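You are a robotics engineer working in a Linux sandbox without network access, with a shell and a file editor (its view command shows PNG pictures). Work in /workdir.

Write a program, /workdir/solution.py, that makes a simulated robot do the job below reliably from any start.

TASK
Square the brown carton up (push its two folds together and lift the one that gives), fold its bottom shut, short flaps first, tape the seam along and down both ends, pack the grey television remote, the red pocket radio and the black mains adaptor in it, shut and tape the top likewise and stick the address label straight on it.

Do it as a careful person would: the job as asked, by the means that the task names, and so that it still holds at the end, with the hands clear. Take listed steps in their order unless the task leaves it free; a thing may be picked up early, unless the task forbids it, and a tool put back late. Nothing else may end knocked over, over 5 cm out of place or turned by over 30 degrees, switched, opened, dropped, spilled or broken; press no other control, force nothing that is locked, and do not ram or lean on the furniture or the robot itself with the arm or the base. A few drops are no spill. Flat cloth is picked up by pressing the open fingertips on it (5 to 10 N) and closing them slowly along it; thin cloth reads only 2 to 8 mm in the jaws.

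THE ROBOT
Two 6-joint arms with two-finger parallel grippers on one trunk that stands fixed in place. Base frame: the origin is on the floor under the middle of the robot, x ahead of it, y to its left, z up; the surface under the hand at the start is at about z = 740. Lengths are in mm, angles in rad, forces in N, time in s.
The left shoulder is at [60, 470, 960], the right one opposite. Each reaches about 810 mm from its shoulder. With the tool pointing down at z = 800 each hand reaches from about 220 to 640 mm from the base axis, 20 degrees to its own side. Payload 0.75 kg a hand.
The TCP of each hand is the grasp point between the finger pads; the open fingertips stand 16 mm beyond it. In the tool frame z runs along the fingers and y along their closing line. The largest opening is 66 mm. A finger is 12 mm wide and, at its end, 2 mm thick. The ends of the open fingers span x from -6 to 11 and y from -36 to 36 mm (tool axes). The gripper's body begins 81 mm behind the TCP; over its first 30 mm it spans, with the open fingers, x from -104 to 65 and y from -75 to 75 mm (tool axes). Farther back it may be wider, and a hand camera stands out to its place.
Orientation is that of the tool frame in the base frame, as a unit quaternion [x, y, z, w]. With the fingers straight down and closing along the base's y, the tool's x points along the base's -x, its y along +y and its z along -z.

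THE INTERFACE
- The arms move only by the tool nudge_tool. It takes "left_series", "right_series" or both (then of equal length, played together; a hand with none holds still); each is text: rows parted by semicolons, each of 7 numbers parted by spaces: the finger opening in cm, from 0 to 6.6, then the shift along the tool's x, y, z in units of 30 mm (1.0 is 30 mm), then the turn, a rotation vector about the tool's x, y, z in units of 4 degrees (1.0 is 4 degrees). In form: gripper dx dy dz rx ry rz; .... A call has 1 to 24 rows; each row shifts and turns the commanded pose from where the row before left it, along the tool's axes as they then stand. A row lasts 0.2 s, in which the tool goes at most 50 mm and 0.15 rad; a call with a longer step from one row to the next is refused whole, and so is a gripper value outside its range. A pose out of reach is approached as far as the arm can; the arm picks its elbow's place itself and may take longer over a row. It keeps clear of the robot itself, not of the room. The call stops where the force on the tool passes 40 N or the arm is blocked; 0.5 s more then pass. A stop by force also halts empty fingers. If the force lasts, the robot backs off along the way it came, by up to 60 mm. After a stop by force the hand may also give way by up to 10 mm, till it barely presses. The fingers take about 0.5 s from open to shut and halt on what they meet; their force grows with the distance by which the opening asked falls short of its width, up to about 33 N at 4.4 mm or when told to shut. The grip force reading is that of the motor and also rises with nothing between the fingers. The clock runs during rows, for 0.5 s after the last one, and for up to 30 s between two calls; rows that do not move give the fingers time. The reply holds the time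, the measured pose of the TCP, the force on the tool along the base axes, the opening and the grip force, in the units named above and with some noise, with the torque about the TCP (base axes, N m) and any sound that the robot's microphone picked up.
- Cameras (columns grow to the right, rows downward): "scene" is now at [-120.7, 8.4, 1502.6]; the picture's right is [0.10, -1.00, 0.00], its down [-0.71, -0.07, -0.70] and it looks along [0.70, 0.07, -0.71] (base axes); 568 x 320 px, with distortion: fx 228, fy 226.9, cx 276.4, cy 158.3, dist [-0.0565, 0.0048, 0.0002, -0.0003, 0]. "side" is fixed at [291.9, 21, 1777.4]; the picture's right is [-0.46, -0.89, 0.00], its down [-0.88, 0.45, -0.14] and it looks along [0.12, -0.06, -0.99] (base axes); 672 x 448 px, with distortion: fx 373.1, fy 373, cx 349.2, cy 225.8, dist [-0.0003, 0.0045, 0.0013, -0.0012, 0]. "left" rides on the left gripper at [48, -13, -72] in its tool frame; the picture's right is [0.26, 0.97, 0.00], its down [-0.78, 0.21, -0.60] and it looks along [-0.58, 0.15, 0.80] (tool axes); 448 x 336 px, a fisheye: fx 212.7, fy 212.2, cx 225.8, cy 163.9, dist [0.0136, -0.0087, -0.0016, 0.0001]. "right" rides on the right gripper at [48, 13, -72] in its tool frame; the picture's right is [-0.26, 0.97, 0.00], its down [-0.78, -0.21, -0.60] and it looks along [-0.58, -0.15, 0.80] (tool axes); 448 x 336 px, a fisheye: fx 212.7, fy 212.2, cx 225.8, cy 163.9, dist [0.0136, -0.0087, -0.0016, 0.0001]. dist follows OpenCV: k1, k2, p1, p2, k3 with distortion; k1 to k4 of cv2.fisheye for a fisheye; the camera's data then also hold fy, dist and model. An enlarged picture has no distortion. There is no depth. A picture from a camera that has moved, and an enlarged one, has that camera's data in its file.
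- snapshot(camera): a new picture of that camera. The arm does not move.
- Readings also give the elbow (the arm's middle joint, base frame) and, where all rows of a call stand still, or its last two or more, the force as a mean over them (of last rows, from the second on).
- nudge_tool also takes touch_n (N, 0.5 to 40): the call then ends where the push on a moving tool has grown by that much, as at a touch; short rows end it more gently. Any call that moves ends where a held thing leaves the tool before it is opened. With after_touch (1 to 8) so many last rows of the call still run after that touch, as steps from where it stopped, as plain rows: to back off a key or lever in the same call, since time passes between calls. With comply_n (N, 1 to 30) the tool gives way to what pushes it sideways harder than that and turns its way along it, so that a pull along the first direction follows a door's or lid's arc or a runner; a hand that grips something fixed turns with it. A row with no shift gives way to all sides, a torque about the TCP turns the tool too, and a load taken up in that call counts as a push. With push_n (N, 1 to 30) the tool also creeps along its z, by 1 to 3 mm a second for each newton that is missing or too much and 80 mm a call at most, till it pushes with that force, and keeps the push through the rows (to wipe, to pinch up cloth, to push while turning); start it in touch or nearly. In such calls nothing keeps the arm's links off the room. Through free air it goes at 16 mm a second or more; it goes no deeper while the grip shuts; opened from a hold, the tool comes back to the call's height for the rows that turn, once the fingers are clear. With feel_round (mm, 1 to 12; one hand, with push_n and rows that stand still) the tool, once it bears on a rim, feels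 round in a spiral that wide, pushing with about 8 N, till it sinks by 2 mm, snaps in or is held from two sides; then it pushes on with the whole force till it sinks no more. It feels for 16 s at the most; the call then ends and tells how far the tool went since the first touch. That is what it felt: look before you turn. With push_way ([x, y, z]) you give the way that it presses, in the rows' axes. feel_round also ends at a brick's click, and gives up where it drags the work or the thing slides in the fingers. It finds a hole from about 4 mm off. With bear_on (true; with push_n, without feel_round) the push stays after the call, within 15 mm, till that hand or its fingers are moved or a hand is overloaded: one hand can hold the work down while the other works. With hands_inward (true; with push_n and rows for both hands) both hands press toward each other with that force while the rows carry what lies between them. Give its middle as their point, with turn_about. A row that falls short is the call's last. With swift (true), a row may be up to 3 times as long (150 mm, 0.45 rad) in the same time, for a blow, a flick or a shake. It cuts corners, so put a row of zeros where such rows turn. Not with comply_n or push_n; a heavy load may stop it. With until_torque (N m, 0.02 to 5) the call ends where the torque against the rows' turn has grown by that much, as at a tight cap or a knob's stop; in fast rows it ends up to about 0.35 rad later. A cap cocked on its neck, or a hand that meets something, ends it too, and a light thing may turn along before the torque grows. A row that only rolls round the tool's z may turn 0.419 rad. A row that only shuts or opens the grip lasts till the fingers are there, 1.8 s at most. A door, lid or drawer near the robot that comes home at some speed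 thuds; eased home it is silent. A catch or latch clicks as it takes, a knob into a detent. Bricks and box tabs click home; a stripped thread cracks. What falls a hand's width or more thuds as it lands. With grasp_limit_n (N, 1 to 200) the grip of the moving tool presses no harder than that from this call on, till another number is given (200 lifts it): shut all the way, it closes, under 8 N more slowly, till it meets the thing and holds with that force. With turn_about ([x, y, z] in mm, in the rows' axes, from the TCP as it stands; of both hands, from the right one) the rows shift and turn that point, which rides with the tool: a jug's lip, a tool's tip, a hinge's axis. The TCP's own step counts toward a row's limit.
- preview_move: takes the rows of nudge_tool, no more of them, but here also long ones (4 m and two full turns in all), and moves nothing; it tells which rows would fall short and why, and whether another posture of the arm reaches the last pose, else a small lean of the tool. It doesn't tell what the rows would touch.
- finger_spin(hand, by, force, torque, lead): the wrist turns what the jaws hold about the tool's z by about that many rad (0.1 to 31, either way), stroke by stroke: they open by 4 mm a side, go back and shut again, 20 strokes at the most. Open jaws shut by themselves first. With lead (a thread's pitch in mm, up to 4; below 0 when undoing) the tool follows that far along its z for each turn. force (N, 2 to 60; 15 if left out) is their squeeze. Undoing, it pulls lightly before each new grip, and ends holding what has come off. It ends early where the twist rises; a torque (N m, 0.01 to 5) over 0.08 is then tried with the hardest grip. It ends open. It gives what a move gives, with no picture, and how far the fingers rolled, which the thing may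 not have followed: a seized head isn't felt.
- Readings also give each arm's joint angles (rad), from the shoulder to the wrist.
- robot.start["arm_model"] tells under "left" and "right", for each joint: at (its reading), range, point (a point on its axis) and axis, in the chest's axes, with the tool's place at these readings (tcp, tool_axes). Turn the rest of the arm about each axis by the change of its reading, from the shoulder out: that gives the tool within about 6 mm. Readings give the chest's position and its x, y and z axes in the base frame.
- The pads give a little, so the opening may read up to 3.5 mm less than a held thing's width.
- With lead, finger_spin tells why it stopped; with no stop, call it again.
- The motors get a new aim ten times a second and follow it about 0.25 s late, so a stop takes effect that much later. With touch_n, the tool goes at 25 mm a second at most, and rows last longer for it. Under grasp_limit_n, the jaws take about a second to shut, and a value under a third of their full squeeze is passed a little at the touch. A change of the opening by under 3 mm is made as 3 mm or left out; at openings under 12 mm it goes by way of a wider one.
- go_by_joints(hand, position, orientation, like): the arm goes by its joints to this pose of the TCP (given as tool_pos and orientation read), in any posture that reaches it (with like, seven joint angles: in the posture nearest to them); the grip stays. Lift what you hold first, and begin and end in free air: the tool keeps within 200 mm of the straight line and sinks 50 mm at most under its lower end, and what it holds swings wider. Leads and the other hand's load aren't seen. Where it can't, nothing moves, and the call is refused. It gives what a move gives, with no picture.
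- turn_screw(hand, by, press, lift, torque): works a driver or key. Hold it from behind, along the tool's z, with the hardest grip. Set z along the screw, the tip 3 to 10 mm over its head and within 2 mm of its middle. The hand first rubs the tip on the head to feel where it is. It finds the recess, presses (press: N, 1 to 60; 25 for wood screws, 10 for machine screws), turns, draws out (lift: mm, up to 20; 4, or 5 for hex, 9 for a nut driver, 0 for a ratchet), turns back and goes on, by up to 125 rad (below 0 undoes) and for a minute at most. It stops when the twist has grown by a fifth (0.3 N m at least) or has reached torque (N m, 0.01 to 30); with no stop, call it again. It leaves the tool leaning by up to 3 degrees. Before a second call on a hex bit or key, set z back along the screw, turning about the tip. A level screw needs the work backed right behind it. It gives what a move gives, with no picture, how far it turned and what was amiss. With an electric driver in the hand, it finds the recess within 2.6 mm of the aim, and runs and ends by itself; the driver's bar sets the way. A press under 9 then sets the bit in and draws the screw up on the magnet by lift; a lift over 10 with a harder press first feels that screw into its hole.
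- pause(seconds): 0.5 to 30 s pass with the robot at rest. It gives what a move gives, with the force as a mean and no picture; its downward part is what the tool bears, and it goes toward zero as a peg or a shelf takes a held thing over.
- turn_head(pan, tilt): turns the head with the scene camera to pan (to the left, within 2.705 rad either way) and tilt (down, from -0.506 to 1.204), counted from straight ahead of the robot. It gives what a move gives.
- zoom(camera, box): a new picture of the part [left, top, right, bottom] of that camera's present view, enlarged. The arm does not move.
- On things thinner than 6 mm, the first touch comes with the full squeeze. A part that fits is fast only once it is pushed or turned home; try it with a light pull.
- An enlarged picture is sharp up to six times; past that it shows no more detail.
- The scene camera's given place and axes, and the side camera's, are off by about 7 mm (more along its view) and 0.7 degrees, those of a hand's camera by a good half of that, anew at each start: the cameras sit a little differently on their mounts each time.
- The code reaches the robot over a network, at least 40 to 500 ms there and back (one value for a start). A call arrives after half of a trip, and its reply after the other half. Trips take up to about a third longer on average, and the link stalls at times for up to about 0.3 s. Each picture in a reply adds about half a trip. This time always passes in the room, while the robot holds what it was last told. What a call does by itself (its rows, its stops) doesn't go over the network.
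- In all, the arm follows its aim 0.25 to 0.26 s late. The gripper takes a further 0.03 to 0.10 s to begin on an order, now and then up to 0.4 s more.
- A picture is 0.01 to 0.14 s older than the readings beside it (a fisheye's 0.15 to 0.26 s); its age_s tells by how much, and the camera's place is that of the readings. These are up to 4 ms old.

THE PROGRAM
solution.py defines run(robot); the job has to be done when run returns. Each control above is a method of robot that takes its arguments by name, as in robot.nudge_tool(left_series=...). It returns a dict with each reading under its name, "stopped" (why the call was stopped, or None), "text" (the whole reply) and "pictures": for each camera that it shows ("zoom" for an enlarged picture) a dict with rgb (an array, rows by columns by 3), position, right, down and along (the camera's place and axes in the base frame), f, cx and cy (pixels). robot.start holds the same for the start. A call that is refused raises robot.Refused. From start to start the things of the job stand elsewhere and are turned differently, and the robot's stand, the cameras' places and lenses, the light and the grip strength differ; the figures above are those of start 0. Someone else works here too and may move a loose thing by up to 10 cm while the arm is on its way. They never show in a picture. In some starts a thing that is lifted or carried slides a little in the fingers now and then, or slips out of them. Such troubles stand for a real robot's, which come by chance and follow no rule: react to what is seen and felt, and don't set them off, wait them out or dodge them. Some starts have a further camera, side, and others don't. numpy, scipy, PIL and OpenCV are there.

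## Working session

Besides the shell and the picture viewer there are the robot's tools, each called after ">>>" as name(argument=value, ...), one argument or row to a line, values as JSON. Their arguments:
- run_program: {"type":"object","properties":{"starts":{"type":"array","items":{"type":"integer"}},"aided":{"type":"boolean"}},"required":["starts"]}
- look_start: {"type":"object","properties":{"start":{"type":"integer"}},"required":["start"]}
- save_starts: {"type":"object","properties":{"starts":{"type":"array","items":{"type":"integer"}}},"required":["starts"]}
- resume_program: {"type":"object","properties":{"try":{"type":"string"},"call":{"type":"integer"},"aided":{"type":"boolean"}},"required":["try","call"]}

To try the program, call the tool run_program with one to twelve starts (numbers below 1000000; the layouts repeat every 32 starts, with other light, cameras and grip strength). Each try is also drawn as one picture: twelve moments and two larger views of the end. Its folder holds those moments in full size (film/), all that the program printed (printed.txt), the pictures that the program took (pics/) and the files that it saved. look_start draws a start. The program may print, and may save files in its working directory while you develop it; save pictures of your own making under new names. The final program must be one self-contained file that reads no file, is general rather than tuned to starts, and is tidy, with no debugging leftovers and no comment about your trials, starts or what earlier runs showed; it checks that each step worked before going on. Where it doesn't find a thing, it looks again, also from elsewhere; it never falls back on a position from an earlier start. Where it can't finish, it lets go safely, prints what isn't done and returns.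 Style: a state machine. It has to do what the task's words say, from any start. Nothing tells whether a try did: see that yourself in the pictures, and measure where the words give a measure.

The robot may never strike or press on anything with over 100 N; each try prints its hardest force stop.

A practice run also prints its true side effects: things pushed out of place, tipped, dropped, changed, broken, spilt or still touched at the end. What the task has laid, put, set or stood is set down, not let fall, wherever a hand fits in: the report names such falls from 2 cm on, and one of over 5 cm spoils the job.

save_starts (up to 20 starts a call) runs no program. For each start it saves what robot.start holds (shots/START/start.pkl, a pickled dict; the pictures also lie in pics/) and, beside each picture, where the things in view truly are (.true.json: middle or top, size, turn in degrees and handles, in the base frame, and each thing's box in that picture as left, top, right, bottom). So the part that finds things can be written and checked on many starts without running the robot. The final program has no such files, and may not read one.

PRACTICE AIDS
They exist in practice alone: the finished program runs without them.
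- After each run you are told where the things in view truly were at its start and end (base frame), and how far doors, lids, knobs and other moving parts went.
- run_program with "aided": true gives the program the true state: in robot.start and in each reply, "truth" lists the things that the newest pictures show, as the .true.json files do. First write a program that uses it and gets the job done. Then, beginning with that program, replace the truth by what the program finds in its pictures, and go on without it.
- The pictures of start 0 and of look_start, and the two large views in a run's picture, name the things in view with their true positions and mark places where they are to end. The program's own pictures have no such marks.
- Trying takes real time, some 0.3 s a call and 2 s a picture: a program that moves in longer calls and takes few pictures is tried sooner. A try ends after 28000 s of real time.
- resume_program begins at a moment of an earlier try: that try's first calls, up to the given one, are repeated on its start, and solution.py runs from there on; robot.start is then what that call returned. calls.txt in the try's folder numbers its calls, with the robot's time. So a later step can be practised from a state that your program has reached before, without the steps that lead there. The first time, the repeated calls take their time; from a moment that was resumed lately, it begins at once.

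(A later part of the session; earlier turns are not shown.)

View /workdir/m.png

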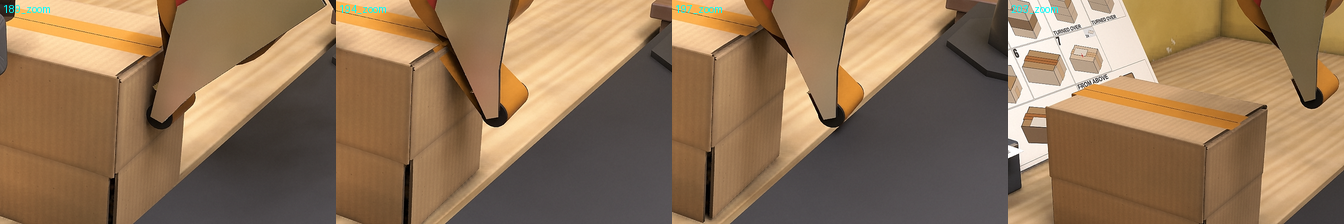

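```bash
cd /workdir; ls; cat src/a_base.py
```

```text
__pycache__
ba.py
ba2.py
ba3.py
cal
design.py
dev.py
exp1.py
exp2.py
exp3.py
exp4.py
exp5.py
exp6.py
exp7.py
fr.py
k1.py
k2.py
k3.py
k4.py
k5.py
kp.py
lag
last.sh
lay.py
lib.py
m.png
m2.png
mont.py
pics
runs
shots
solution.py
src
start0
state
summary.txt
tidy.sh
truecam.py
util.py
"""Squares, folds, tapes, packs, closes and labels a carton with two arms. Lengths in mm, base frame."""
import cv2
import numpy as np
from scipy.spatial.transform import Rotation

# ---------------------------------------------------------------- geometry

DEG = np.pi / 180
X, Y, Z = np.eye(3)
TABLE = 740.0
HANDS = ('left', 'right')


class Trouble(Exception):
    """A step did not work out."""


def unit(v):
    return np.asarray(v, float) / np.linalg.norm(v)


def sind(a):
    return np.sin(a * DEG)


def cosd(a):
    return np.cos(a * DEG)


def rot(axis, degrees):
    return Rotation.from_rotvec(unit(axis) * degrees * DEG).as_matrix()


def heading(degrees):
    return np.array([cosd(degrees), sind(degrees), 0.0])


def azimuth(v):
    return np.arctan2(v[1], v[0]) / DEG


def wrap(a, period=360):
    return (a + period / 2) % period - period / 2


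def at_height(p, z):
    return np.array([p[0], p[1], z], float)


def frame(z, y):
    """Tool axes with the fingers along z, closing as nearly as possible along y."""
    z = unit(z)
    y = unit(y - z * (y @ z))
    return np.stack([np.cross(y, z), y, z], 1)


def leaning(towards, tilt, closing):
    """Tool axes with the fingers down, their tips leading by tilt degrees in a level direction."""
    return frame(-Z * cosd(tilt) + towards * sind(tilt), closing)


def by_tip(tip, axes):
    """The tool pose that puts the fingertips' end at a point."""
    return tip - 16 * axes[:, 2], axes


# ---------------------------------------------------------------- kinematics

UPPER, FORE, TOOL, BEND = 305.9, 300.0, 200.0, 0.1974
LIMITS = np.array([[-3.05, 3.05], [-1.81, 1.22], [0.035, 3.10], [-3.05, 3.05], [-1.83, 2.19], [-3.05, 3.05]])
SHOULDER = {'left': np.array([60.0, 470, 960]), 'right': np.array([60.0, -470, 960])}
SENSE = {'left': np.array([-1.0, 1, 1, -1, 1, -1]), 'right': np.ones(6)}
FLANGE = np.array([[0.0, 0, 1], [0, 1, 0], [-1, 0, 0]])
PARK = {'left': np.array([0.25, -0.3, 1.85, 0, 1.55, 0.25]), 'right': np.array([-0.25, -0.3, 1.85, 0, 1.55, -0.25])}


def rx(a):
    c, s = np.cos(a), np.sin(a)
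    return np.array([[1, 0, 0], [0, c, -s], [0, s, c]])


def ry(a):
    c, s = np.cos(a), np.sin(a)
    return np.array([[c, 0, s], [0, 1, 0], [-s, 0, c]])


def rz(a):
    c, s = np.cos(a), np.sin(a)
    return np.array([[c, -s, 0], [s, c, 0], [0, 0, 1]])


def links(hand, q):
    """Elbow, wrist, tool point and tool axes at these joint angles."""
    q = q * SENSE[hand]
    waist = rz(q[0])
    elbow = SHOULDER[hand] + waist @ ry(q[1] + BEND) @ Z * UPPER
    fore = waist @ ry(q[1] + q[2] - np.pi / 2)
    wrist = elbow + fore @ X * FORE
    axes = fore @ rx(q[3]) @ ry(q[4]) @ rx(q[5]) @ FLANGE
    return elbow, wrist, wrist + axes[:, 2] * TOOL, axes


def forward(hand, q):
    return links(hand, q)[2:]


def postures(hand, p, axes, spare=2.0):
    """All joint angles that reach a tool pose with some stretch to spare."""
    w = p - axes[:, 2] * TOOL - SHOULDER[hand]
    d = np.linalg.norm(w)
    if not 40 < d < UPPER + FORE - spare:
        return []
    q0 = np.arctan2(w[1], w[0])
    q1 = np.arctan2(np.hypot(w[0], w[1]), w[2]) - np.arccos((UPPER**2 + d * d - FORE**2) / (2 * UPPER * d)) - BEND
    q2 = np.pi - np.arccos((UPPER**2 + FORE**2 - d * d) / (2 * UPPER * FORE)) + BEND
    m = (rz(q0) @ ry(q1 + q2 - np.pi / 2)).T @ axes @ FLANGE.T
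    found = [np.array([q0, q1, q2, np.arctan2(s * m[1, 0], -s * m[2, 0]), s * np.arccos(np.clip(m[0, 0], -1, 1)),
                       np.arctan2(s * m[0, 1], s * m[0, 2])]) * SENSE[hand] for s in (1, -1)]
    return [q for q in found if np.all(q > LIMITS[:, 0]) and np.all(q < LIMITS[:, 1])]


def solve(hand, p, axes, near=None):
    found = postures(hand, p, axes)
    if not found:
        raise Trouble('the %s hand does not reach %s' % (hand, np.round(p)))
    return min(found, key=lambda q: abs(q[3]) if near is None else abs(q - near).sum())


def straight(hand, q, goals, speed=150, spin=40):
    """Joint angles, one set a row, along straight lines through the goal poses."""
    p, axes = forward(hand, q)
    path = []
    for goal, goal_axes in goals:
        turn = Rotation.from_matrix(axes.T @ goal_axes).as_rotvec()
        rows = max(1, int(np.ceil(5 * max(np.linalg.norm(goal - p) / speed, np.linalg.norm(turn) / DEG / spin) - 1e-6)))
        for k in np.arange(1, rows + 1) / rows:
            step = solve(hand, p + (goal - p) * k, axes @ Rotation.from_rotvec(turn * k).as_matrix(), q)
            if abs(step - q).max() > 1.3:
                raise Trouble('the %s wrist cannot follow to %s' % (hand, np.round(goal)))
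            q = step
            path.append(q)
        p, axes = goal, goal_axes
    return path


def swing(start, end):
    rows = max(2, int(np.ceil((abs(end - start) / [0.09, 0.09, 0.11, 0.15, 0.13, 0.15]).max())))
    return [start + (end - start) * k / rows for k in range(1, rows + 1)]


# ---------------------------------------------------------------- arms

class Arms:
    """Moves the arms in true coordinates, given the joints' offsets.

    aim is where a hand is meant to be, sent is what its motors were told: the two differ by the offsets and by a
    bias that makes up for the joints' friction.
    """

    def __init__(self, robot):
        self.robot = robot
        self.reply = robot.start
        self.offset = {h: np.zeros(6) for h in HANDS}
        self.sent = {h: self.read(h) for h in HANDS}
        self.aim = dict(self.sent)
        self.opening = {h: 66.0 for h in HANDS}

    def call(self, control, **arguments):
        try:
            reply = getattr(self.robot, control)(**arguments)
        except self.robot.Refused as refusal:
            raise Trouble('%s was refused: %s' % (control, refusal))
        if 'left_tool_pos' in reply:
            self.reply = reply
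        return reply

    def read(self, hand):
        return np.delete(np.array(self.reply[hand + '_joint angles'], float), 2)

    def joints(self, hand):
        return self.read(hand) + self.offset[hand]

    def pose(self, hand):
        return forward(hand, self.joints(hand))

    def tip(self, hand):
        p, axes = self.pose(hand)
        return p + 16 * axes[:, 2]

    def target(self, hand):
        return forward(hand, self.aim[hand])

    def width(self, hand):
        return self.reply[hand + '_width']

    def play(self, paths, grips=None, hold_bias=False, **options):
        """Runs joint paths together. The bias fades out on the way unless it is to be held. False after a stop."""
        rows = max(map(len, paths.values()))
        told = {}
        for h, path in paths.items():
            bias = self.sent[h] + self.offset[h] - self.aim[h]
            keep = np.ones(rows) if hold_bias in (True, h) else np.linspace(1, 0, min(rows, 4) + 1)[1:]
            told[h] = [self.sent[h]] + [path[min(i, len(path) - 1)] - self.offset[h] + bias * keep[min(i, len(keep) - 1)]
                                        for i in range(rows)]
        self.opening.update(grips or {})
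        steps = []
        for i in range(rows):
            parts = 1
            for h, q in told.items():
                (p0, a0), (p1, a1) = forward(h, q[i]), forward(h, q[i + 1])
                parts = max(parts, int(np.ceil(max(np.linalg.norm(p1 - p0) / 44, abs(q[i + 1] - q[i]).max() / 0.2,
                                                   Rotation.from_matrix(a0.T @ a1).magnitude() / 0.135))))
            steps += [{h: q[i] + (q[i + 1] - q[i]) * k / parts for h, q in told.items()} for k in range(1, parts + 1)]
        for first in range(0, len(steps), 24):
            batch = steps[first:first + 24]
            series = {h + '_series': self.series(h, [step[h] for step in batch]) for h in paths}
            if self.call('nudge_tool', **series, **options)['stopped']:
                for h in paths:
                    self.sent[h], self.aim[h] = self.read(h), self.joints(h)
                return False
            self.sent.update(batch[-1])
        self.aim.update({h: path[-1] for h, path in paths.items()})
        return True

    def series(self, hand, path):
        p, axes = forward(hand, self.sent[hand])
        rows = []
        for q in path:
            p1, axes1 = forward(hand, q)
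            step = np.r_[axes.T @ (p1 - p) / 30, Rotation.from_matrix(axes.T @ axes1).as_rotvec() / DEG / 4]
            rows.append('%.2f ' % (self.opening[hand] / 10) + ' '.join('%.5f' % v for v in step))
            p, axes = p1, axes1
        return ';'.join(rows)

    def move(self, goals, grips=None, speed=150, spin=40, **options):
        """Straight lines through {hand: poses}. Lists of equal length keep in step."""
        legs = {h: [] for h in goals}
        for i in range(max(map(len, goals.values()))):
            leg = {h: straight(h, legs[h][-1] if legs[h] else self.aim[h], [g[min(i, len(g) - 1)]], speed, spin)
                   for h, g in goals.items()}
            rows = max(map(len, leg.values()))
            for h, path in leg.items():
                known = np.array([legs[h][-1] if legs[h] else self.aim[h]] + path)
                when = np.arange(1, rows + 1) / rows * len(path)
                legs[h] += list(np.stack([np.interp(when, np.arange(len(known)), column) for column in known.T], 1))
        return self.play(legs, grips, **options)

    def go(self, hand, *goals, grip=None, **options):
        return self.move({hand: goals}, None if grip is None else {hand: grip}, **options)

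    def shift(self, hand, by, **options):
        p, axes = self.target(hand)
        return self.go(hand, (p + by, axes), **options)

    def fly(self, goals, grips=None):
        """Joint moves through free air to {hand: pose}."""
        return self.play({h: swing(self.aim[h], solve(h, *pose)) for h, pose in goals.items()}, grips)

    def creep(self, goals, speed=50, **options):
        """Goes from where the hands really are to {hand: poses}, so that the lag so far is made up for."""
        for h in goals:
            self.aim[h] = self.joints(h)
        return self.move(goals, speed=speed, hold_bias=True, **options)

    def settle(self, *hands, within=2.0, tries=3):
        wanted = {h: self.target(h) for h in hands}
        for _ in range(tries):
            off = {h: [pose] for h, pose in wanted.items() if np.linalg.norm(self.pose(h)[0] - pose[0]) > within}
            if not off or not self.creep(off):
                return

    def grip(self, hand, opening, rows=3, **options):
        return self.play({hand: [self.aim[hand]] * rows}, {hand: opening}, hold_bias=True, **options)

    def park(self, *hands, grip=None):
        hands = hands or HANDS
        return self.play({h: swing(self.aim[h], PARK[h]) for h in hands}, None if grip is None else dict.fromkeys(hands, grip))
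```

```bash
cd /workdir; cat dev.py; echo ------; cat exp4.py; echo ------; cat exp5.py | head -40
```

```text
"""Dev harness: loads src/*.py into one namespace, adds logging, truth and stage snapshots."""
import os,re,sys,glob,pickle,threading,time,traceback
NS={'__name__':'job'}
for f in sorted(glob.glob('/workdir/src/*.py')): exec(compile(open(f).read(),f,'exec'),NS)
globals().update({k:v for k,v in NS.items() if not k.startswith('__')})
import util
def f0(v): return '['+' '.join('%.0f'%x for x in np.ravel(v))+']'
def f1(v): return '['+' '.join('%.1f'%x for x in np.ravel(v))+']'
def f2(v): return '['+' '.join('%.2f'%x for x in np.ravel(v))+']'
def watchdog(limit):
    def kill(): time.sleep(limit); print('WATCHDOG',flush=True); os._exit(3)
    threading.Thread(target=kill,daemon=True).start()
class Spy:
    """Wraps the robot: counts calls, keeps the truth, logs."""
    def __init__(s,robot,limit):
        watchdog(limit); s.r=robot; s.start=robot.start; s.Refused=robot.Refused; s.n=0; s.out=open('log.txt','w'); s.truth={}; s.t=robot.start.get('time_s',0)
        s.no=int(re.search(r'start(\d+)',os.getcwd()).group(1)); s.take(robot.start); s.cams={}; s.arms=None
    def log(s,*a): print(*a,file=s.out,flush=True)
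    def take(s,r):
        s.t=r.get('time_s',s.t)
        for t in r.get('truth') or []: s.truth[t['name'].replace('brown carton ','')]=dict(t,t=s.t)
        return r
    def __getattr__(s,name):
        def f(**k):
            s.n+=1; r=s.take(getattr(s.r,name)(**k))
            e=[l for l in r['text'].split('\n') if l.startswith('heard')]
            if r.get('stopped'): e.append('STOP '+str(r['stopped'])[:90])
            if e: s.log('     #%d '%s.n+' / '.join(e)[:200])
            return r
        return f
    def rep(s,tag,hands=('left','right'),box=True):
        a=s.arms; t='#%d %s'%(s.n,tag)
        for h in hands:
            p,R=a.pose(h); c,C=a.target(h)
            t+=' |%s%s e%s F%s w%.0f'%(h[0].upper(),f0(p+16*R[:,2]),f0(p-c),f0(a.reply[h+'_ft_force']),a.width(h))
        s.log(t+(s.box() if box else '')); s.dump()
    def dump(s):
        cams={k:dict(v,rgb=np.zeros(v['rgb'].shape[:2]+(0,))) for k,v in s.cams.items()}
        d=dict(arms={k:v for k,v in s.arms.__dict__.items() if k!='robot'},job=s.job.__dict__,n=s.n,truth=s.truth,cams=cams)
        d['arms']['reply']={k:v for k,v in s.arms.reply.items() if k!='pictures'}
        pickle.dump(d,open('/workdir/state/%s_%d.pkl'%(os.path.basename(os.getcwd())[:3],s.n),'wb'))
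    def box(s):
        T=s.truth; t=' ||'; new=lambda n:n in T and T[n]['t']==s.t
        if new('inside'): t+=' in%s y%.0f'%(f0(T['inside']['top']),wrap(T['inside']['yaw'],180))
        elif new('brown carton'): c=T['brown carton']; t+=' C%s y%.0f'%(f0(c['centre']),c['yaw'])
        if new('brown carton'): t+=' t%s'%T['brown carton']['tilt']
        for n in ('left wall','right wall','back wall'):
            if new(n): t+=' sq%.0f'%(T[n]['now'] if n[0]!='b' else 180-T[n]['now']); break
        for n in sorted(T):
            if 'flap' in n and 'brown' not in n and new(n) and abs(T[n]['now'])>1.5: t+=' %s%.0f'%(''.join(w[0] for w in n.split()[:2]),T[n]['now'])
        return t
    def look(s,P,size,cam='side'):
        if cam not in s.cams: s.cams[cam]=s.snapshot(camera=cam)['pictures'][cam]
        p=s.cams[cam]; uv=util.project(p,P)[0]; hw=size/2*p['f']/((np.asarray(P)-p['position'])@p['along'])
        H,W=p['rgb'].shape[:2]; hw=min(hw,W/2); hh=hw*H/W
        u=np.clip(uv[0],hw,W-hw); v=np.clip(uv[1],hh,H-hh)
        s.zoom(camera=cam,box=[max(0,int(u-hw)),max(0,int(v-hh)),min(W,int(u+hw)),min(H,int(v+hh))])
_series=Arms.series; _call=Arms.call
def series(self,hand,path):
    self.__dict__.setdefault('_p',{})[hand]=np.array([self.sent[hand]]+list(path)); return _series(self,hand,path)
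def call(self,control,**k):
    before={h:self.read(h) for h in HANDS}; r=_call(self,control,**k)
    if control=='nudge_tool' and not r['stopped']:
        with open('/workdir/lag/%s.pkl'%os.path.basename(os.getcwd()),'ab') as f:
            for h,p in self._p.items(): pickle.dump((h,p,before[h],self.read(h),self.robot.n,r[h+'_ft_force']),f)
    self._p={}; return r
Arms.series=series; Arms.call=call
------
from dev import *
class J: pass
def setup(robot,limit=900,resume=None):
    S=Spy(robot,limit); A=S.arms=Arms(S); j=S.job=J()
    if resume:
        d=pickle.load(open('/workdir/state/%s.pkl'%(resume if '_' in resume else '%d_%s'%(S.no,resume)),'rb'))
        A.__dict__.update(d['arms']); j.__dict__.update(d['job']); S.n=d['n']; S.truth=d['truth']; S.cams=d['cams']
        S.t=A.reply['time_s']
    else:
        x=np.load('/workdir/cal/%d.npy'%S.no); A.offset={'left':x[:6],'right':x[12:18]}
        A.aim={h:A.joints(h) for h in HANDS}
        A.call('turn_head',pan=-0.25,tilt=0.85); A.park(); A.call('snapshot',camera='scene'); S.look((400,-150,800),700)
    return S,A,j
def save(S,A,j,name):
    d=dict(arms={k:v for k,v in A.__dict__.items() if k!='robot'},job=j.__dict__,n=S.n,truth=S.truth,cams=S.cams)
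    pickle.dump(d,open('/workdir/state/%d_%s.pkl'%(S.no,name),'wb')); S.log('SAVED',name,os.path.basename(os.getcwd()),S.n)
def flat(S):
    c=S.truth['inside']; ex=heading(c['yaw']+90)
    return at_height(np.array(c['top'],float)+40*ex,TABLE),ex,np.cross(Z,ex)
def square(S,A,j,over):
    C,ex,ey=flat(S); LF=C+110*ey; RF=C-260*ey; H=C-110*ey
    RL=lambda t:leaning(-ey,t,-ex); RR=leaning(ey,11,ey); g=21
    A.fly({'left':by_tip(LF+12*ey+60*Z,RL(14)),'right':by_tip(RF-2*ey+60*Z,RR)},{'left':40,'right':g})
    A.move({'left':[by_tip(LF+12*ey+12*Z,RL(14))],'right':[by_tip(RF-2*ey+22*Z,RR)]},speed=80); S.rep('near')
    A.creep({'left':[by_tip(LF+12*ey-2*Z,RL(14))],'right':[by_tip(RF-2*ey+1*Z,RR)]}); S.rep('down')
    for d,up in ((22,0),(30,8),(30,20),(30,30),(32,40)):
        A.go('right',by_tip(RF+d*ey+(up+1)*Z,RR),speed=50,hold_bias=True); S.rep('lift%d'%up)
    def arc(a):
        r=140; lateral=g/2 if a<70 else g/2+3
        return by_tip(H+(lateral-r*cosd(a))*ey+(r if a<70 else r+1)*sind(a)*Z,RR)
    lp=A.tip('left')
    for a,t,up in ((25,20,0),(40,28,1),(55,34,3),(68,38,8),(78,42,16),(88,46,24),(96,48,28)):
        A.move({'right':[arc(a)],'left':[by_tip(at_height(lp,TABLE+2+up)-up*.15*ey,RL(t))]},speed=90); S.rep('arc%d'%a)
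    S.look(C+100*Z,600)
    p,R=A.target('right'); A.go('right',(p-5*Z,R)); S.rep('press')
    A.go('left',by_tip(lp+70*ey+80*Z,RL(48)),by_tip(lp+140*ey+180*Z,RL(35))); S.rep('leftoff')
    for o in over:
        for a in np.arange(100,o+1,10):
            A.go('right',arc(a),speed=90); S.rep('arc%d'%a,['right'])
        S.look(C+100*Z,600)
        for a in np.arange(o-10,79,-10):
            p,R=arc(a); A.go('right',(p+8*Z,R),speed=90); S.rep('back%d'%a,['right'])
        p,R=arc(80); A.go('right',(p-10*ey+50*Z,R)); S.rep('free',['right'])
        A.call('pause',seconds=3); S.rep('wait',['right'])
    A.shift('right',60*Z); A.park(); A.call('snapshot',camera='scene'); S.rep('parked',[])
def stand(S,A,j,B):
    c=S.truth['inside']; ex=heading(c['yaw']+90); C=at_height(np.array(c['top'],float)+40*ex,TABLE); ey=np.cross(Z,ex)
    yaw0=azimuth(ex); P0=C+121*ex
    P1=at_height(B,TABLE)+78*Y
    def pose(k,a,depth=32,back=0):
        T=rot(Z,yaw0+(-90-yaw0)*k)@rot(Y,a)
        g=P0+(P1-P0)*min(1,1.5*k)+T@[-243+depth-back,0,155.3]
        return g,T@frame(rot(Y,15*(1-a/90))@X,Z if SIDE>0 else -Z)
    A.fly({'right':(lambda p,R:(p+120*Z,R))(*pose(0,0,back=70))},{'right':50}); S.log(f2(A.aim['right']))
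    A.go('right',pose(0,0,back=70)); A.settle('right'); A.go('right',pose(0,0),speed=90,hold_bias=True); S.rep('in',['right'])
    A.grip('right',0); S.rep('pinch',['right']); S.look(C+100*Z,600)
    for k,a in ((0,15),(.15,30),(.4,45),(.65,58),(.85,68),(1,76)):
        p,R=pose(k,a); A.go('right',(p+15*Z,R)); S.rep('tip%d'%a,['right'])
        if a in (30,58,76): S.look(C+100*Z,600)
    A.go('right',pose(1,83)); S.rep('83',['right']); A.creep({'right':[pose(1,90)]}); S.rep('90',['right']); S.log(f2(A.aim['right']))
    A.grip('right',40); A.shift('right',90*Z); S.rep('stood',['right']); A.park('right'); S.look(C+100*Z,600); S.rep('parked',[])
    S.log({k:v for k,v in S.truth.items() if k in('brown carton','inside','left wall','front bottom flap')})
SIDE=-1
------
from exp4 import *
def boxframe(S):
    c=S.truth['inside']; u=heading(wrap(c['yaw'],180)); return at_height(c['top'],TABLE),u,np.cross(Z,u)
def where(S):
    B,u,v=boxframe(S); return ' B%s y%.0f'%(f0(B[:2]),azimuth(u))
def trial(S,A,side,mode,top=903):
    B,u,v=boxframe(S); out=side*u; Hn=B+110*out; Hn[2]=top
    P=lambda i,z:Hn-i*out+z*Z
    def step(tag,tip,R,**k):
        A.creep({'right':[by_tip(tip,R)]},**k); S.rep(tag,['right']); S.log('        rel',f0([(Hn-A.tip('right'))@out,A.tip('right')[2]-top]),where(S))
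    if mode=='flat':
        R=leaning(v,10,v)
        A.fly({'right':by_tip(P(-22,110),R)},{'right':0}); step('at',P(-22,62),R)
        for i in (0,15,30): step('push%d'%i,P(i,62),R)
        step('back',P(-10,62),R); step('up',P(-10,110),R)
    if mode=='edge':
        R=leaning(v,10,v)
        A.fly({'right':by_tip(P(-2,110),R)},{'right':30}); step('at',P(-2,85),R); step('at',P(-2,85),R)
        A.go('right',by_tip(P(-2,70),R),speed=50,hold_bias=True); S.rep('press',['right'])
        for i,z in ((12,66),(25,58),(35,45),(45,25),(48,0),(40,-25),(34,-36)):
            A.go('right',by_tip(P(i,z),R),speed=60,hold_bias=True); S.rep('go%d,%d'%(i,z),['right']); S.log('        rel',f0([(Hn-A.tip('right'))@out,A.tip('right')[2]-top]),where(S))
        S.look(Hn,400)
        A.call('pause',seconds=5); step('up',P(34,30),R); step('up',P(34,110),R); A.call('pause',seconds=5); S.rep('rest',[])
    if mode=='diag':
        R=leaning(v,10,v)
        A.fly({'right':by_tip(P(-22,110),R)},{'right':0}); step('at',P(-16,76),R)
        for i,z in ((0,68),(12,58),(22,47),(32,35),(42,20),(46,0),(40,-25),(34,-36)): step('go%d,%d'%(i,z),P(i,z),R)
        S.look(Hn,400)
        A.call('pause',seconds=5); step('up',P(34,30),R); step('up',P(34,110),R); A.call('pause',seconds=5); S.rep('rest',[])
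def short(S,A,side,top=903,hold=5,sgn=-1,amax=48):
    B,u,v=boxframe(S); out=side*u; lean=.17 if side>0 else 0; Hn=at_height(B+110*out+(8+70*lean)*v,top)
    d=lambda a:Z*cosd(a)-out*sind(a); n=lambda a:out*cosd(a)+Z*sind(a)
    def pose(a,r,t,w,off=0):
        """outer fingertip on the flap's outer face at angle a, radius r; tool tilt t; opening w"""
        R=frame(-d(t)+lean*v,sgn*u)
        return by_tip(Hn+r*d(a)+3.5*n(a)-w/2*n(t)+off*v,R)
    def rep(tag): S.rep(tag+' rel'+f0([(Hn-A.tip('right'))@out,A.tip('right')[2]-top]),['right'])
    R=frame(-Z+lean*v,sgn*u)
    A.fly({'right':by_tip(Hn+100*Z,R)},{'right':50}); A.go('right',by_tip(Hn+2*out+58*Z,R)); A.creep({'right':[by_tip(Hn+2*out+52*Z,R)]}); rep('over')
    A.grip('right',0); rep('pinch')
```

```bash
cd /workdir; cat exp6.py; echo ------; cat exp7.py; echo -----; cat solution.py; echo ----; cat last.sh tidy.sh
```

```text
from exp5 import *
def short(S,A,side,top=903,hold=3,sgn=-1,amax=50):
    B,u,v=boxframe(S); out=side*u; lean=.12 if side>0 else 0; Hn=at_height(B+110*out+(8+70*lean)*v,top)
    d=lambda a:Z*cosd(a)-out*sind(a); n=lambda a:out*cosd(a)+Z*sind(a)
    def pose(a,r,t,w,dz=0):
        R=frame(-d(t)+lean*v,sgn*u)
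        return by_tip(Hn+r*d(a)+3.5*n(a)-w/2*n(t)+dz*Z,R)
    def rep(tag): S.rep(tag+' rel'+f0([(Hn-A.tip('right'))@out,A.tip('right')[2]-top]),['right'])
    def cr(*poses,grip=None,**k): A.creep({'right':list(poses)},grips=None if grip is None else {'right':grip},**k)
    R=frame(-Z+lean*v,sgn*u)
    A.fly({'right':by_tip(Hn+100*Z,R)},{'right':50}); A.go('right',by_tip(Hn+2*out+58*Z,R)); cr(by_tip(Hn+2*out+52*Z,R)); rep('over')
    A.grip('right',0); rep('pinch')
    cr(*[pose(a,52,a,3.5,-1) for a in (8,16,25)]); rep('half')
    cr(*[pose(a,52,a,3.5,-2) for a in (33,41,amax)]); rep('turned')
    cr(pose(amax+3,52,amax-8,24,-2),grip=24); rep('open')
    cr(pose(amax+10,52,amax-20,45,-2),grip=45); rep('open2')
    cr(pose(amax+20,50,0,45)); rep('upright')
    cr(pose(85,48,0,45),pose(105,46,0,45),speed=80); rep('flat')
    A.go('right',by_tip(Hn-60*out+30*Z,R),by_tip(Hn-45*out+80*Z,R),by_tip(Hn-10*out+80*Z,R),grip=52); rep('above')
    A.go('right',by_tip(Hn-10*out+10*Z,R),speed=90); rep('press')
    cr(by_tip(Hn-12*out-23*Z,R)); rep('deep')
    A.go('right',by_tip(Hn-8*out-23*Z,R),grip=21,hold_bias=True); A.grip('right',21,rows=2); rep('squeezed')
    A.call('pause',seconds=hold)
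    A.grip('right',40); A.go('right',by_tip(Hn-12*out+100*Z,R)); rep('off')
def long(S,A,top=907.5,hold=3):
    B,u,v=boxframe(S); T=at_height(B,top)
    lead=heading(azimuth(u)-55); cl=np.cross(Z,lead)
    RL=leaning(lead,40,-cl); RR=leaning(v,35,u); gl=60
    def right(a,r=55,off=0): return by_tip(T-35*u*0+(-75+r*sind(a)-(9.5+off)*cosd(a))*v+(r*cosd(a)+3.5*sind(a))*Z,RR)
    def left(a,r=55,off=0):
        tip=T-(-75+r*sind(a)-(9.5+off)*cosd(a))*v+(r*cosd(a)+3.5*sind(a))*Z
        return by_tip(tip+gl/2*cl-20*u,RL)
    A.fly({'left':by_tip(left(0,off=40)[0]+30*Z,RL),'right':by_tip(right(0,off=40)[0]+30*Z,RR)},{'left':gl,'right':50})
    A.move({'left':[left(0,off=20)],'right':[right(0,off=20)]}); A.creep({'left':[left(0,off=5)],'right':[right(0,off=5)]}); S.rep('beside')
    for a in (20,40,60,80):
        A.creep({'left':[left(a-10),left(a)],'right':[right(a-10),right(a)]},speed=70); S.rep('fold%d'%a)
        if a==40: S.look(T,450)
    A.creep({'left':[left(82)],'right':[right(94)]}); S.rep('rightdown'); S.look(T,450)
    A.creep({'left':[by_tip(T-70*u+11*Z,RL)]}); S.rep('across')
    A.creep({'left':[by_tip(T-70*u-1*Z,RL)]}); S.rep('holding')
    A.shift('right',60*Z-40*v); A.park('right',grip=66); S.rep('rightoff'); S.look(T,450)
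------
from exp6 import *
GRIP=np.array([-188,34,-10.]); M=np.diag([-1.,1,-1])
def tool(N,G): return N+G@GRIP,G@M
def gunG(t,lam):
    u=-Z*cosd(lam)+t*sind(lam); v=-t*cosd(lam)-Z*sind(lam); return np.stack([u,v,np.cross(u,v)],1)
def nose(A): p,R=A.pose('right'); return p-R@M@GRIP
def gunlog(S,A):
    t=S.truth['red tape gun']; p,R=A.pose('right')
    return (' gun c%s h%s'%(f0(R.T@(np.array(t['centre'])-p)),f0(R.T@(np.array(t['handles'][0])-p))) if t['t']==S.t else '')+''.join(' '+k+':'+str(v)[:150] for k,v in S.truth.items() if 'tape' in k and k!='red tape gun')
def take(S,A,j):
    S.look((450,-500,770),400,'scene'); t=S.truth['red tape gun']; G=rot(Z,t['yaw']); N=np.array(t['centre'])+G@[140,-51,1]
    P,R=tool(N,G); j.gun=(N,t['yaw'])
    A.fly({'right':(P+90*Z,R)},{'right':66}); A.shift('right',-60*Z); A.creep({'right':[(P,R)]}); A.settle('right'); S.rep('at',['right'])
    A.grip('right',0,4); S.rep('grip'+gunlog(S,A),['right']); goals=[]
    for k in np.linspace(0,1,13)[1:]:
        Gk=rot(Z,t['yaw']+(-95-t['yaw'])*k)@rot(Y,90*k); Nk=N+(np.array([430,-440,0])-N*[1,1,0])*k
        Nk[2]=740+30*cosd(90*k)+12*sind(90*k)+8*min(1,4*k); goals.append(tool(Nk,Gk))
    A.go('right',*goals); S.rep('pivot'+gunlog(S,A),['right']); A.shift('right',220*Z); S.rep('up'+gunlog(S,A),['right'])
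def tape(S,A,j,top=911,wall=50):
    B,u,v=boxframe(S); T=at_height(B,top); t=-u; L=113.5
    def mv(s,z,lam,tag,look=0,creep=False,**k):
        g=tool(T+s*t+z*Z,gunG(t,lam))
        if creep: A.creep({'right':[g]},**k)
        else: A.go('right',g,**k)
        n=nose(A)-T; S.rep('%s n%s'%(tag,f0([n@t,n@v,n[2]]))+gunlog(S,A))
        if look: S.look(nose(A),look)
    k=dict(speed=50,hold_bias=True)
    mv(-L-40,70,15,'over'); mv(-L-30,-wall,15,'beside',creep=True); mv(-L-16,-wall,15,'near',creep=True);  mv(-L-16,-wall,15,'near',creep=True)
    mv(-L-4,-wall,15,'touch',**k); mv(-L-4,-20,15,'up',**k); mv(-L-4,0,15,'up2',**k); mv(-L+6,8,15,'corner',**k)
    mv(-L+25,3,15,'top',**k); mv(-40,0,10,'along',**k); S.look(T,400,'scene')
    p,R=A.target('left'); A.go('left',(p+30*Z,R),by_tip(T+52*v+30*Z,R)); A.creep({'left':[by_tip(T+52*v-4*Z,R)]}); S.rep('repin')
    mv(10,0,0,'mid',**k); mv(50,0,-20,'along2',**k); mv(L-5,0,-50,'end',**k); S.look(T,400,'scene'); mv(L+4,-5,-57,'corner2',**k); mv(L+4,-25,-57,'down',**k); mv(L+4,-wall-5,-57,'down2',300,**k)
    mv(L+4,-wall-5,-40,'tilt',**k); mv(L+8,-wall-5,-25,'tilt2',300,**k); mv(L+40,-wall-5,-35,'away',300,**k); mv(L+50,60,-35,'rise',500,speed=80)
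    A.shift('right',-200*Y); A.shift('left',60*Z); A.park('left'); S.rep('clear'); S.look(T,400,'scene'); S.look(T,400)
def tape2(S,A,j,top=911,wall=50):
    B,u,v=boxframe(S); T=at_height(B,top); t=-u; L=113.5
    def rel(): n=nose(A)-T; return np.array([n@t,n@v,n[2]])
    def rep(tag): S.rep('%s n%s'%(tag,f0(rel()))+gunlog(S,A))
    def push(way,force,ds=0,dz=0,lam=None,speed=50,text=False):
        p,R=A.target('right'); G=R@M; N=p-G@GRIP
        g=tool(N+ds*t+dz*Z,G if lam is None else gunG(t,lam))
        path=straight('right',A.aim['right'],[g],speed,25); path+=path[-1:]*max(0,4-len(path))
        A.play({'right':path},hold_bias=True,push_n=force,push_way=[float(x) for x in R.T@way],bear_on=True)
        if text: S.log([l for l in A.reply['text'].split('\n') if not l.startswith(('left','right','chest','head','time'))])
    push(-Z,12,text=True); rep('pushed'); S.look(T-80*t,250,'scene')
    p,R=A.target('left'); A.go('left',(p+70*Z,R)); rep('leftup'); S.look(T-60*t,300,'scene')
    A.go('left',by_tip(T+52*v+20*t+50*Z,R)); A.creep({'left':[by_tip(T+52*v+20*t-5*Z,R)]}); rep('repin')
    push(-Z,12,50,lam=-5,text=True); rep('mid'); push(-Z,12,50,lam=-25); rep('along'); push(-Z,12,L-rel()[0]-8,lam=-50); rep('end'); S.look(T,350,'scene')
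    push(unit(-Z-t),10,10,-8,lam=-57); rep('corner'); push(-t,6,0,-15); rep('corner2'); push(-t,6,0,-wall-rel()[2]); rep('down'); S.look(nose(A),300)
    push(-t,6,lam=-40); rep('tilt'); push(-t,6,lam=-25); rep('tilt2'); S.look(nose(A),300)
    A.shift('right',40*t,speed=50); rep('away'); A.shift('right',110*Z); rep('rise'); A.shift('left',90*Z); A.park('left'); rep('clear'); S.look(T,400,'scene'); S.look(T,400)
def tape3(S,A,j,top=911,wall=52,p=8):
    B,u,v=boxframe(S); T=at_height(B,top); t=-u; L=113.5
    def rel(): n=nose(A)-T; return np.array([n@t,n@v,n[2]])
    def rep(tag,h=['right']): S.rep('%s n%s'%(tag,f0(rel()))+gunlog(S,A),h)
    def to(tag,*pts,loop=True,speed=50):
        g=[tool(T+s*t+z*Z,gunG(t,lam)) for s,z,lam in pts]
        A.creep({'right':g},speed=speed,spin=25) if loop else A.go('right',*g,speed=speed,spin=25,hold_bias=True)
        rep(tag)
    e=12-p; ez=e-4
    A.go('right',tool(T-(L+40)*t+70*Z,gunG(t,18))); to('beside',(-L-35,-wall-10,18)); to('near',(-L-22,-wall,18)); to('near',(-L-17,-wall,18))
    to('touch',(-L-e,-wall,18)); to('up',(-L-e,-30,18)); to('up2',(-L-e,-8,18)); to('corner',(-L-e,ez-2,18),(-L+8,ez,18)); to('top',(-L+25,ez,18)); to('top2',(-L+50,ez,18))
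    to('along',(-40,ez,12),loop=False)
    q,R=A.target('left'); A.go('left',(q+70*Z,R)); rep('leftup',HANDS)
    A.go('left',by_tip(T+62*v-40*t+50*Z,R),grip=20); A.creep({'left':[by_tip(T+62*v-40*t+4*Z,R)]}); A.creep({'left':[by_tip(T+62*v-40*t-8*Z,R)]}); rep('repin',HANDS)
    to('mid',(10,ez,-10),loop=False); to('along',(50,ez,-30),loop=False); to('along',(80,ez,-45)); to('end',(L-8,ez,-55)); S.look(T,350,'scene')
    to('corner',(L+e,ez-4,-60)); to('corner2',(L+e,-20,-60)); to('down',(L+e,-wall,-60)); S.look(nose(A),300)
    for lam in (-45,-35,-25): to('tilt',(L+e+max(0,25*sind(lam+90)-11*cosd(lam+90)-12),-wall,lam))
    S.look(nose(A),300)
    A.shift('right',40*t,speed=50); rep('away'); A.shift('right',110*Z); rep('rise'); A.shift('left',90*Z); A.park('left'); rep('clear'); S.look(T,400,'scene'); S.look(T,400)
def tape4(S,A,j,top=911,wall=55,p=8):
    B,u,v=boxframe(S); T=at_height(B,top); t=-u; L=113.5
    def rel(): n=nose(A)-T; return np.array([n@t,n@v,n[2]])
    def rep(tag,h=['right']): S.rep('%s n%s'%(tag,f0(rel()))+gunlog(S,A),h)
    def to(tag,*pts,loop=True,speed=50):
        g=[tool(T+s*t+z*Z,gunG(t,lam)) for s,z,lam in pts]
        A.creep({'right':g},speed=speed,spin=25) if loop else A.go('right',*g,speed=speed,spin=25,hold_bias=True)
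        rep(tag)
    to('end',(L-5,3,-50),loop=False)
    for extra in (10,18,26):
        to('out',(L+extra,-2,-52),loop=False)
        if rel()[2]<1: break
    s=rel()[0]
    to('drop',(s-2,-15,-52)); to('in',(L+5,-22,-52)); to('down',(L+5,-40,-52)); to('down',(L+5,-wall,-52),loop=False); S.look(nose(A),300); S.log(f2(A.joints('right')))
    for lam in (-42,-32,-22,-12):
        to('tilt',(L+5+max(0,25*sind(lam+90)-11*cosd(lam+90)-12),-wall,lam),loop=False)
        if 'snap' in A.reply['text']: break
    S.look(nose(A),300)
    A.shift('right',40*t,speed=50); rep('away'); S.look(nose(A),300); A.shift('right',110*Z); rep('rise'); A.shift('left',90*Z); A.park('left'); rep('clear'); S.look(T,400)
-----
import sys; sys.path.insert(0,'/workdir')
from exp7 import *
def run(robot):
    S,A,j=setup(robot,600,'024_144')
    try:
        tape4(S,A,j)
    except Exception: S.log(traceback.format_exc()[-300:])
----
#!/bin/bash
# usage: last.sh start [cols width [pattern [n]]]
d=$(ls -d /workdir/runs/*_start$1* | sort -V | tail -1); echo $d; [ -z "$Q" ] && cat $d/log.txt; tail -4 $d/printed.txt
fs=$(ls $d/pics/*.png | grep -v '/000_' | grep -E "${4:-.}" | sort -V | tail -${5:-12})
python3 /workdir/mont.py ${2:-3} ${3:-448} $fs
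sed -E 's/ (bb|fb|lb|rb)(89|90)//g; s/ t90//; s/ w(20|60)//g'
```

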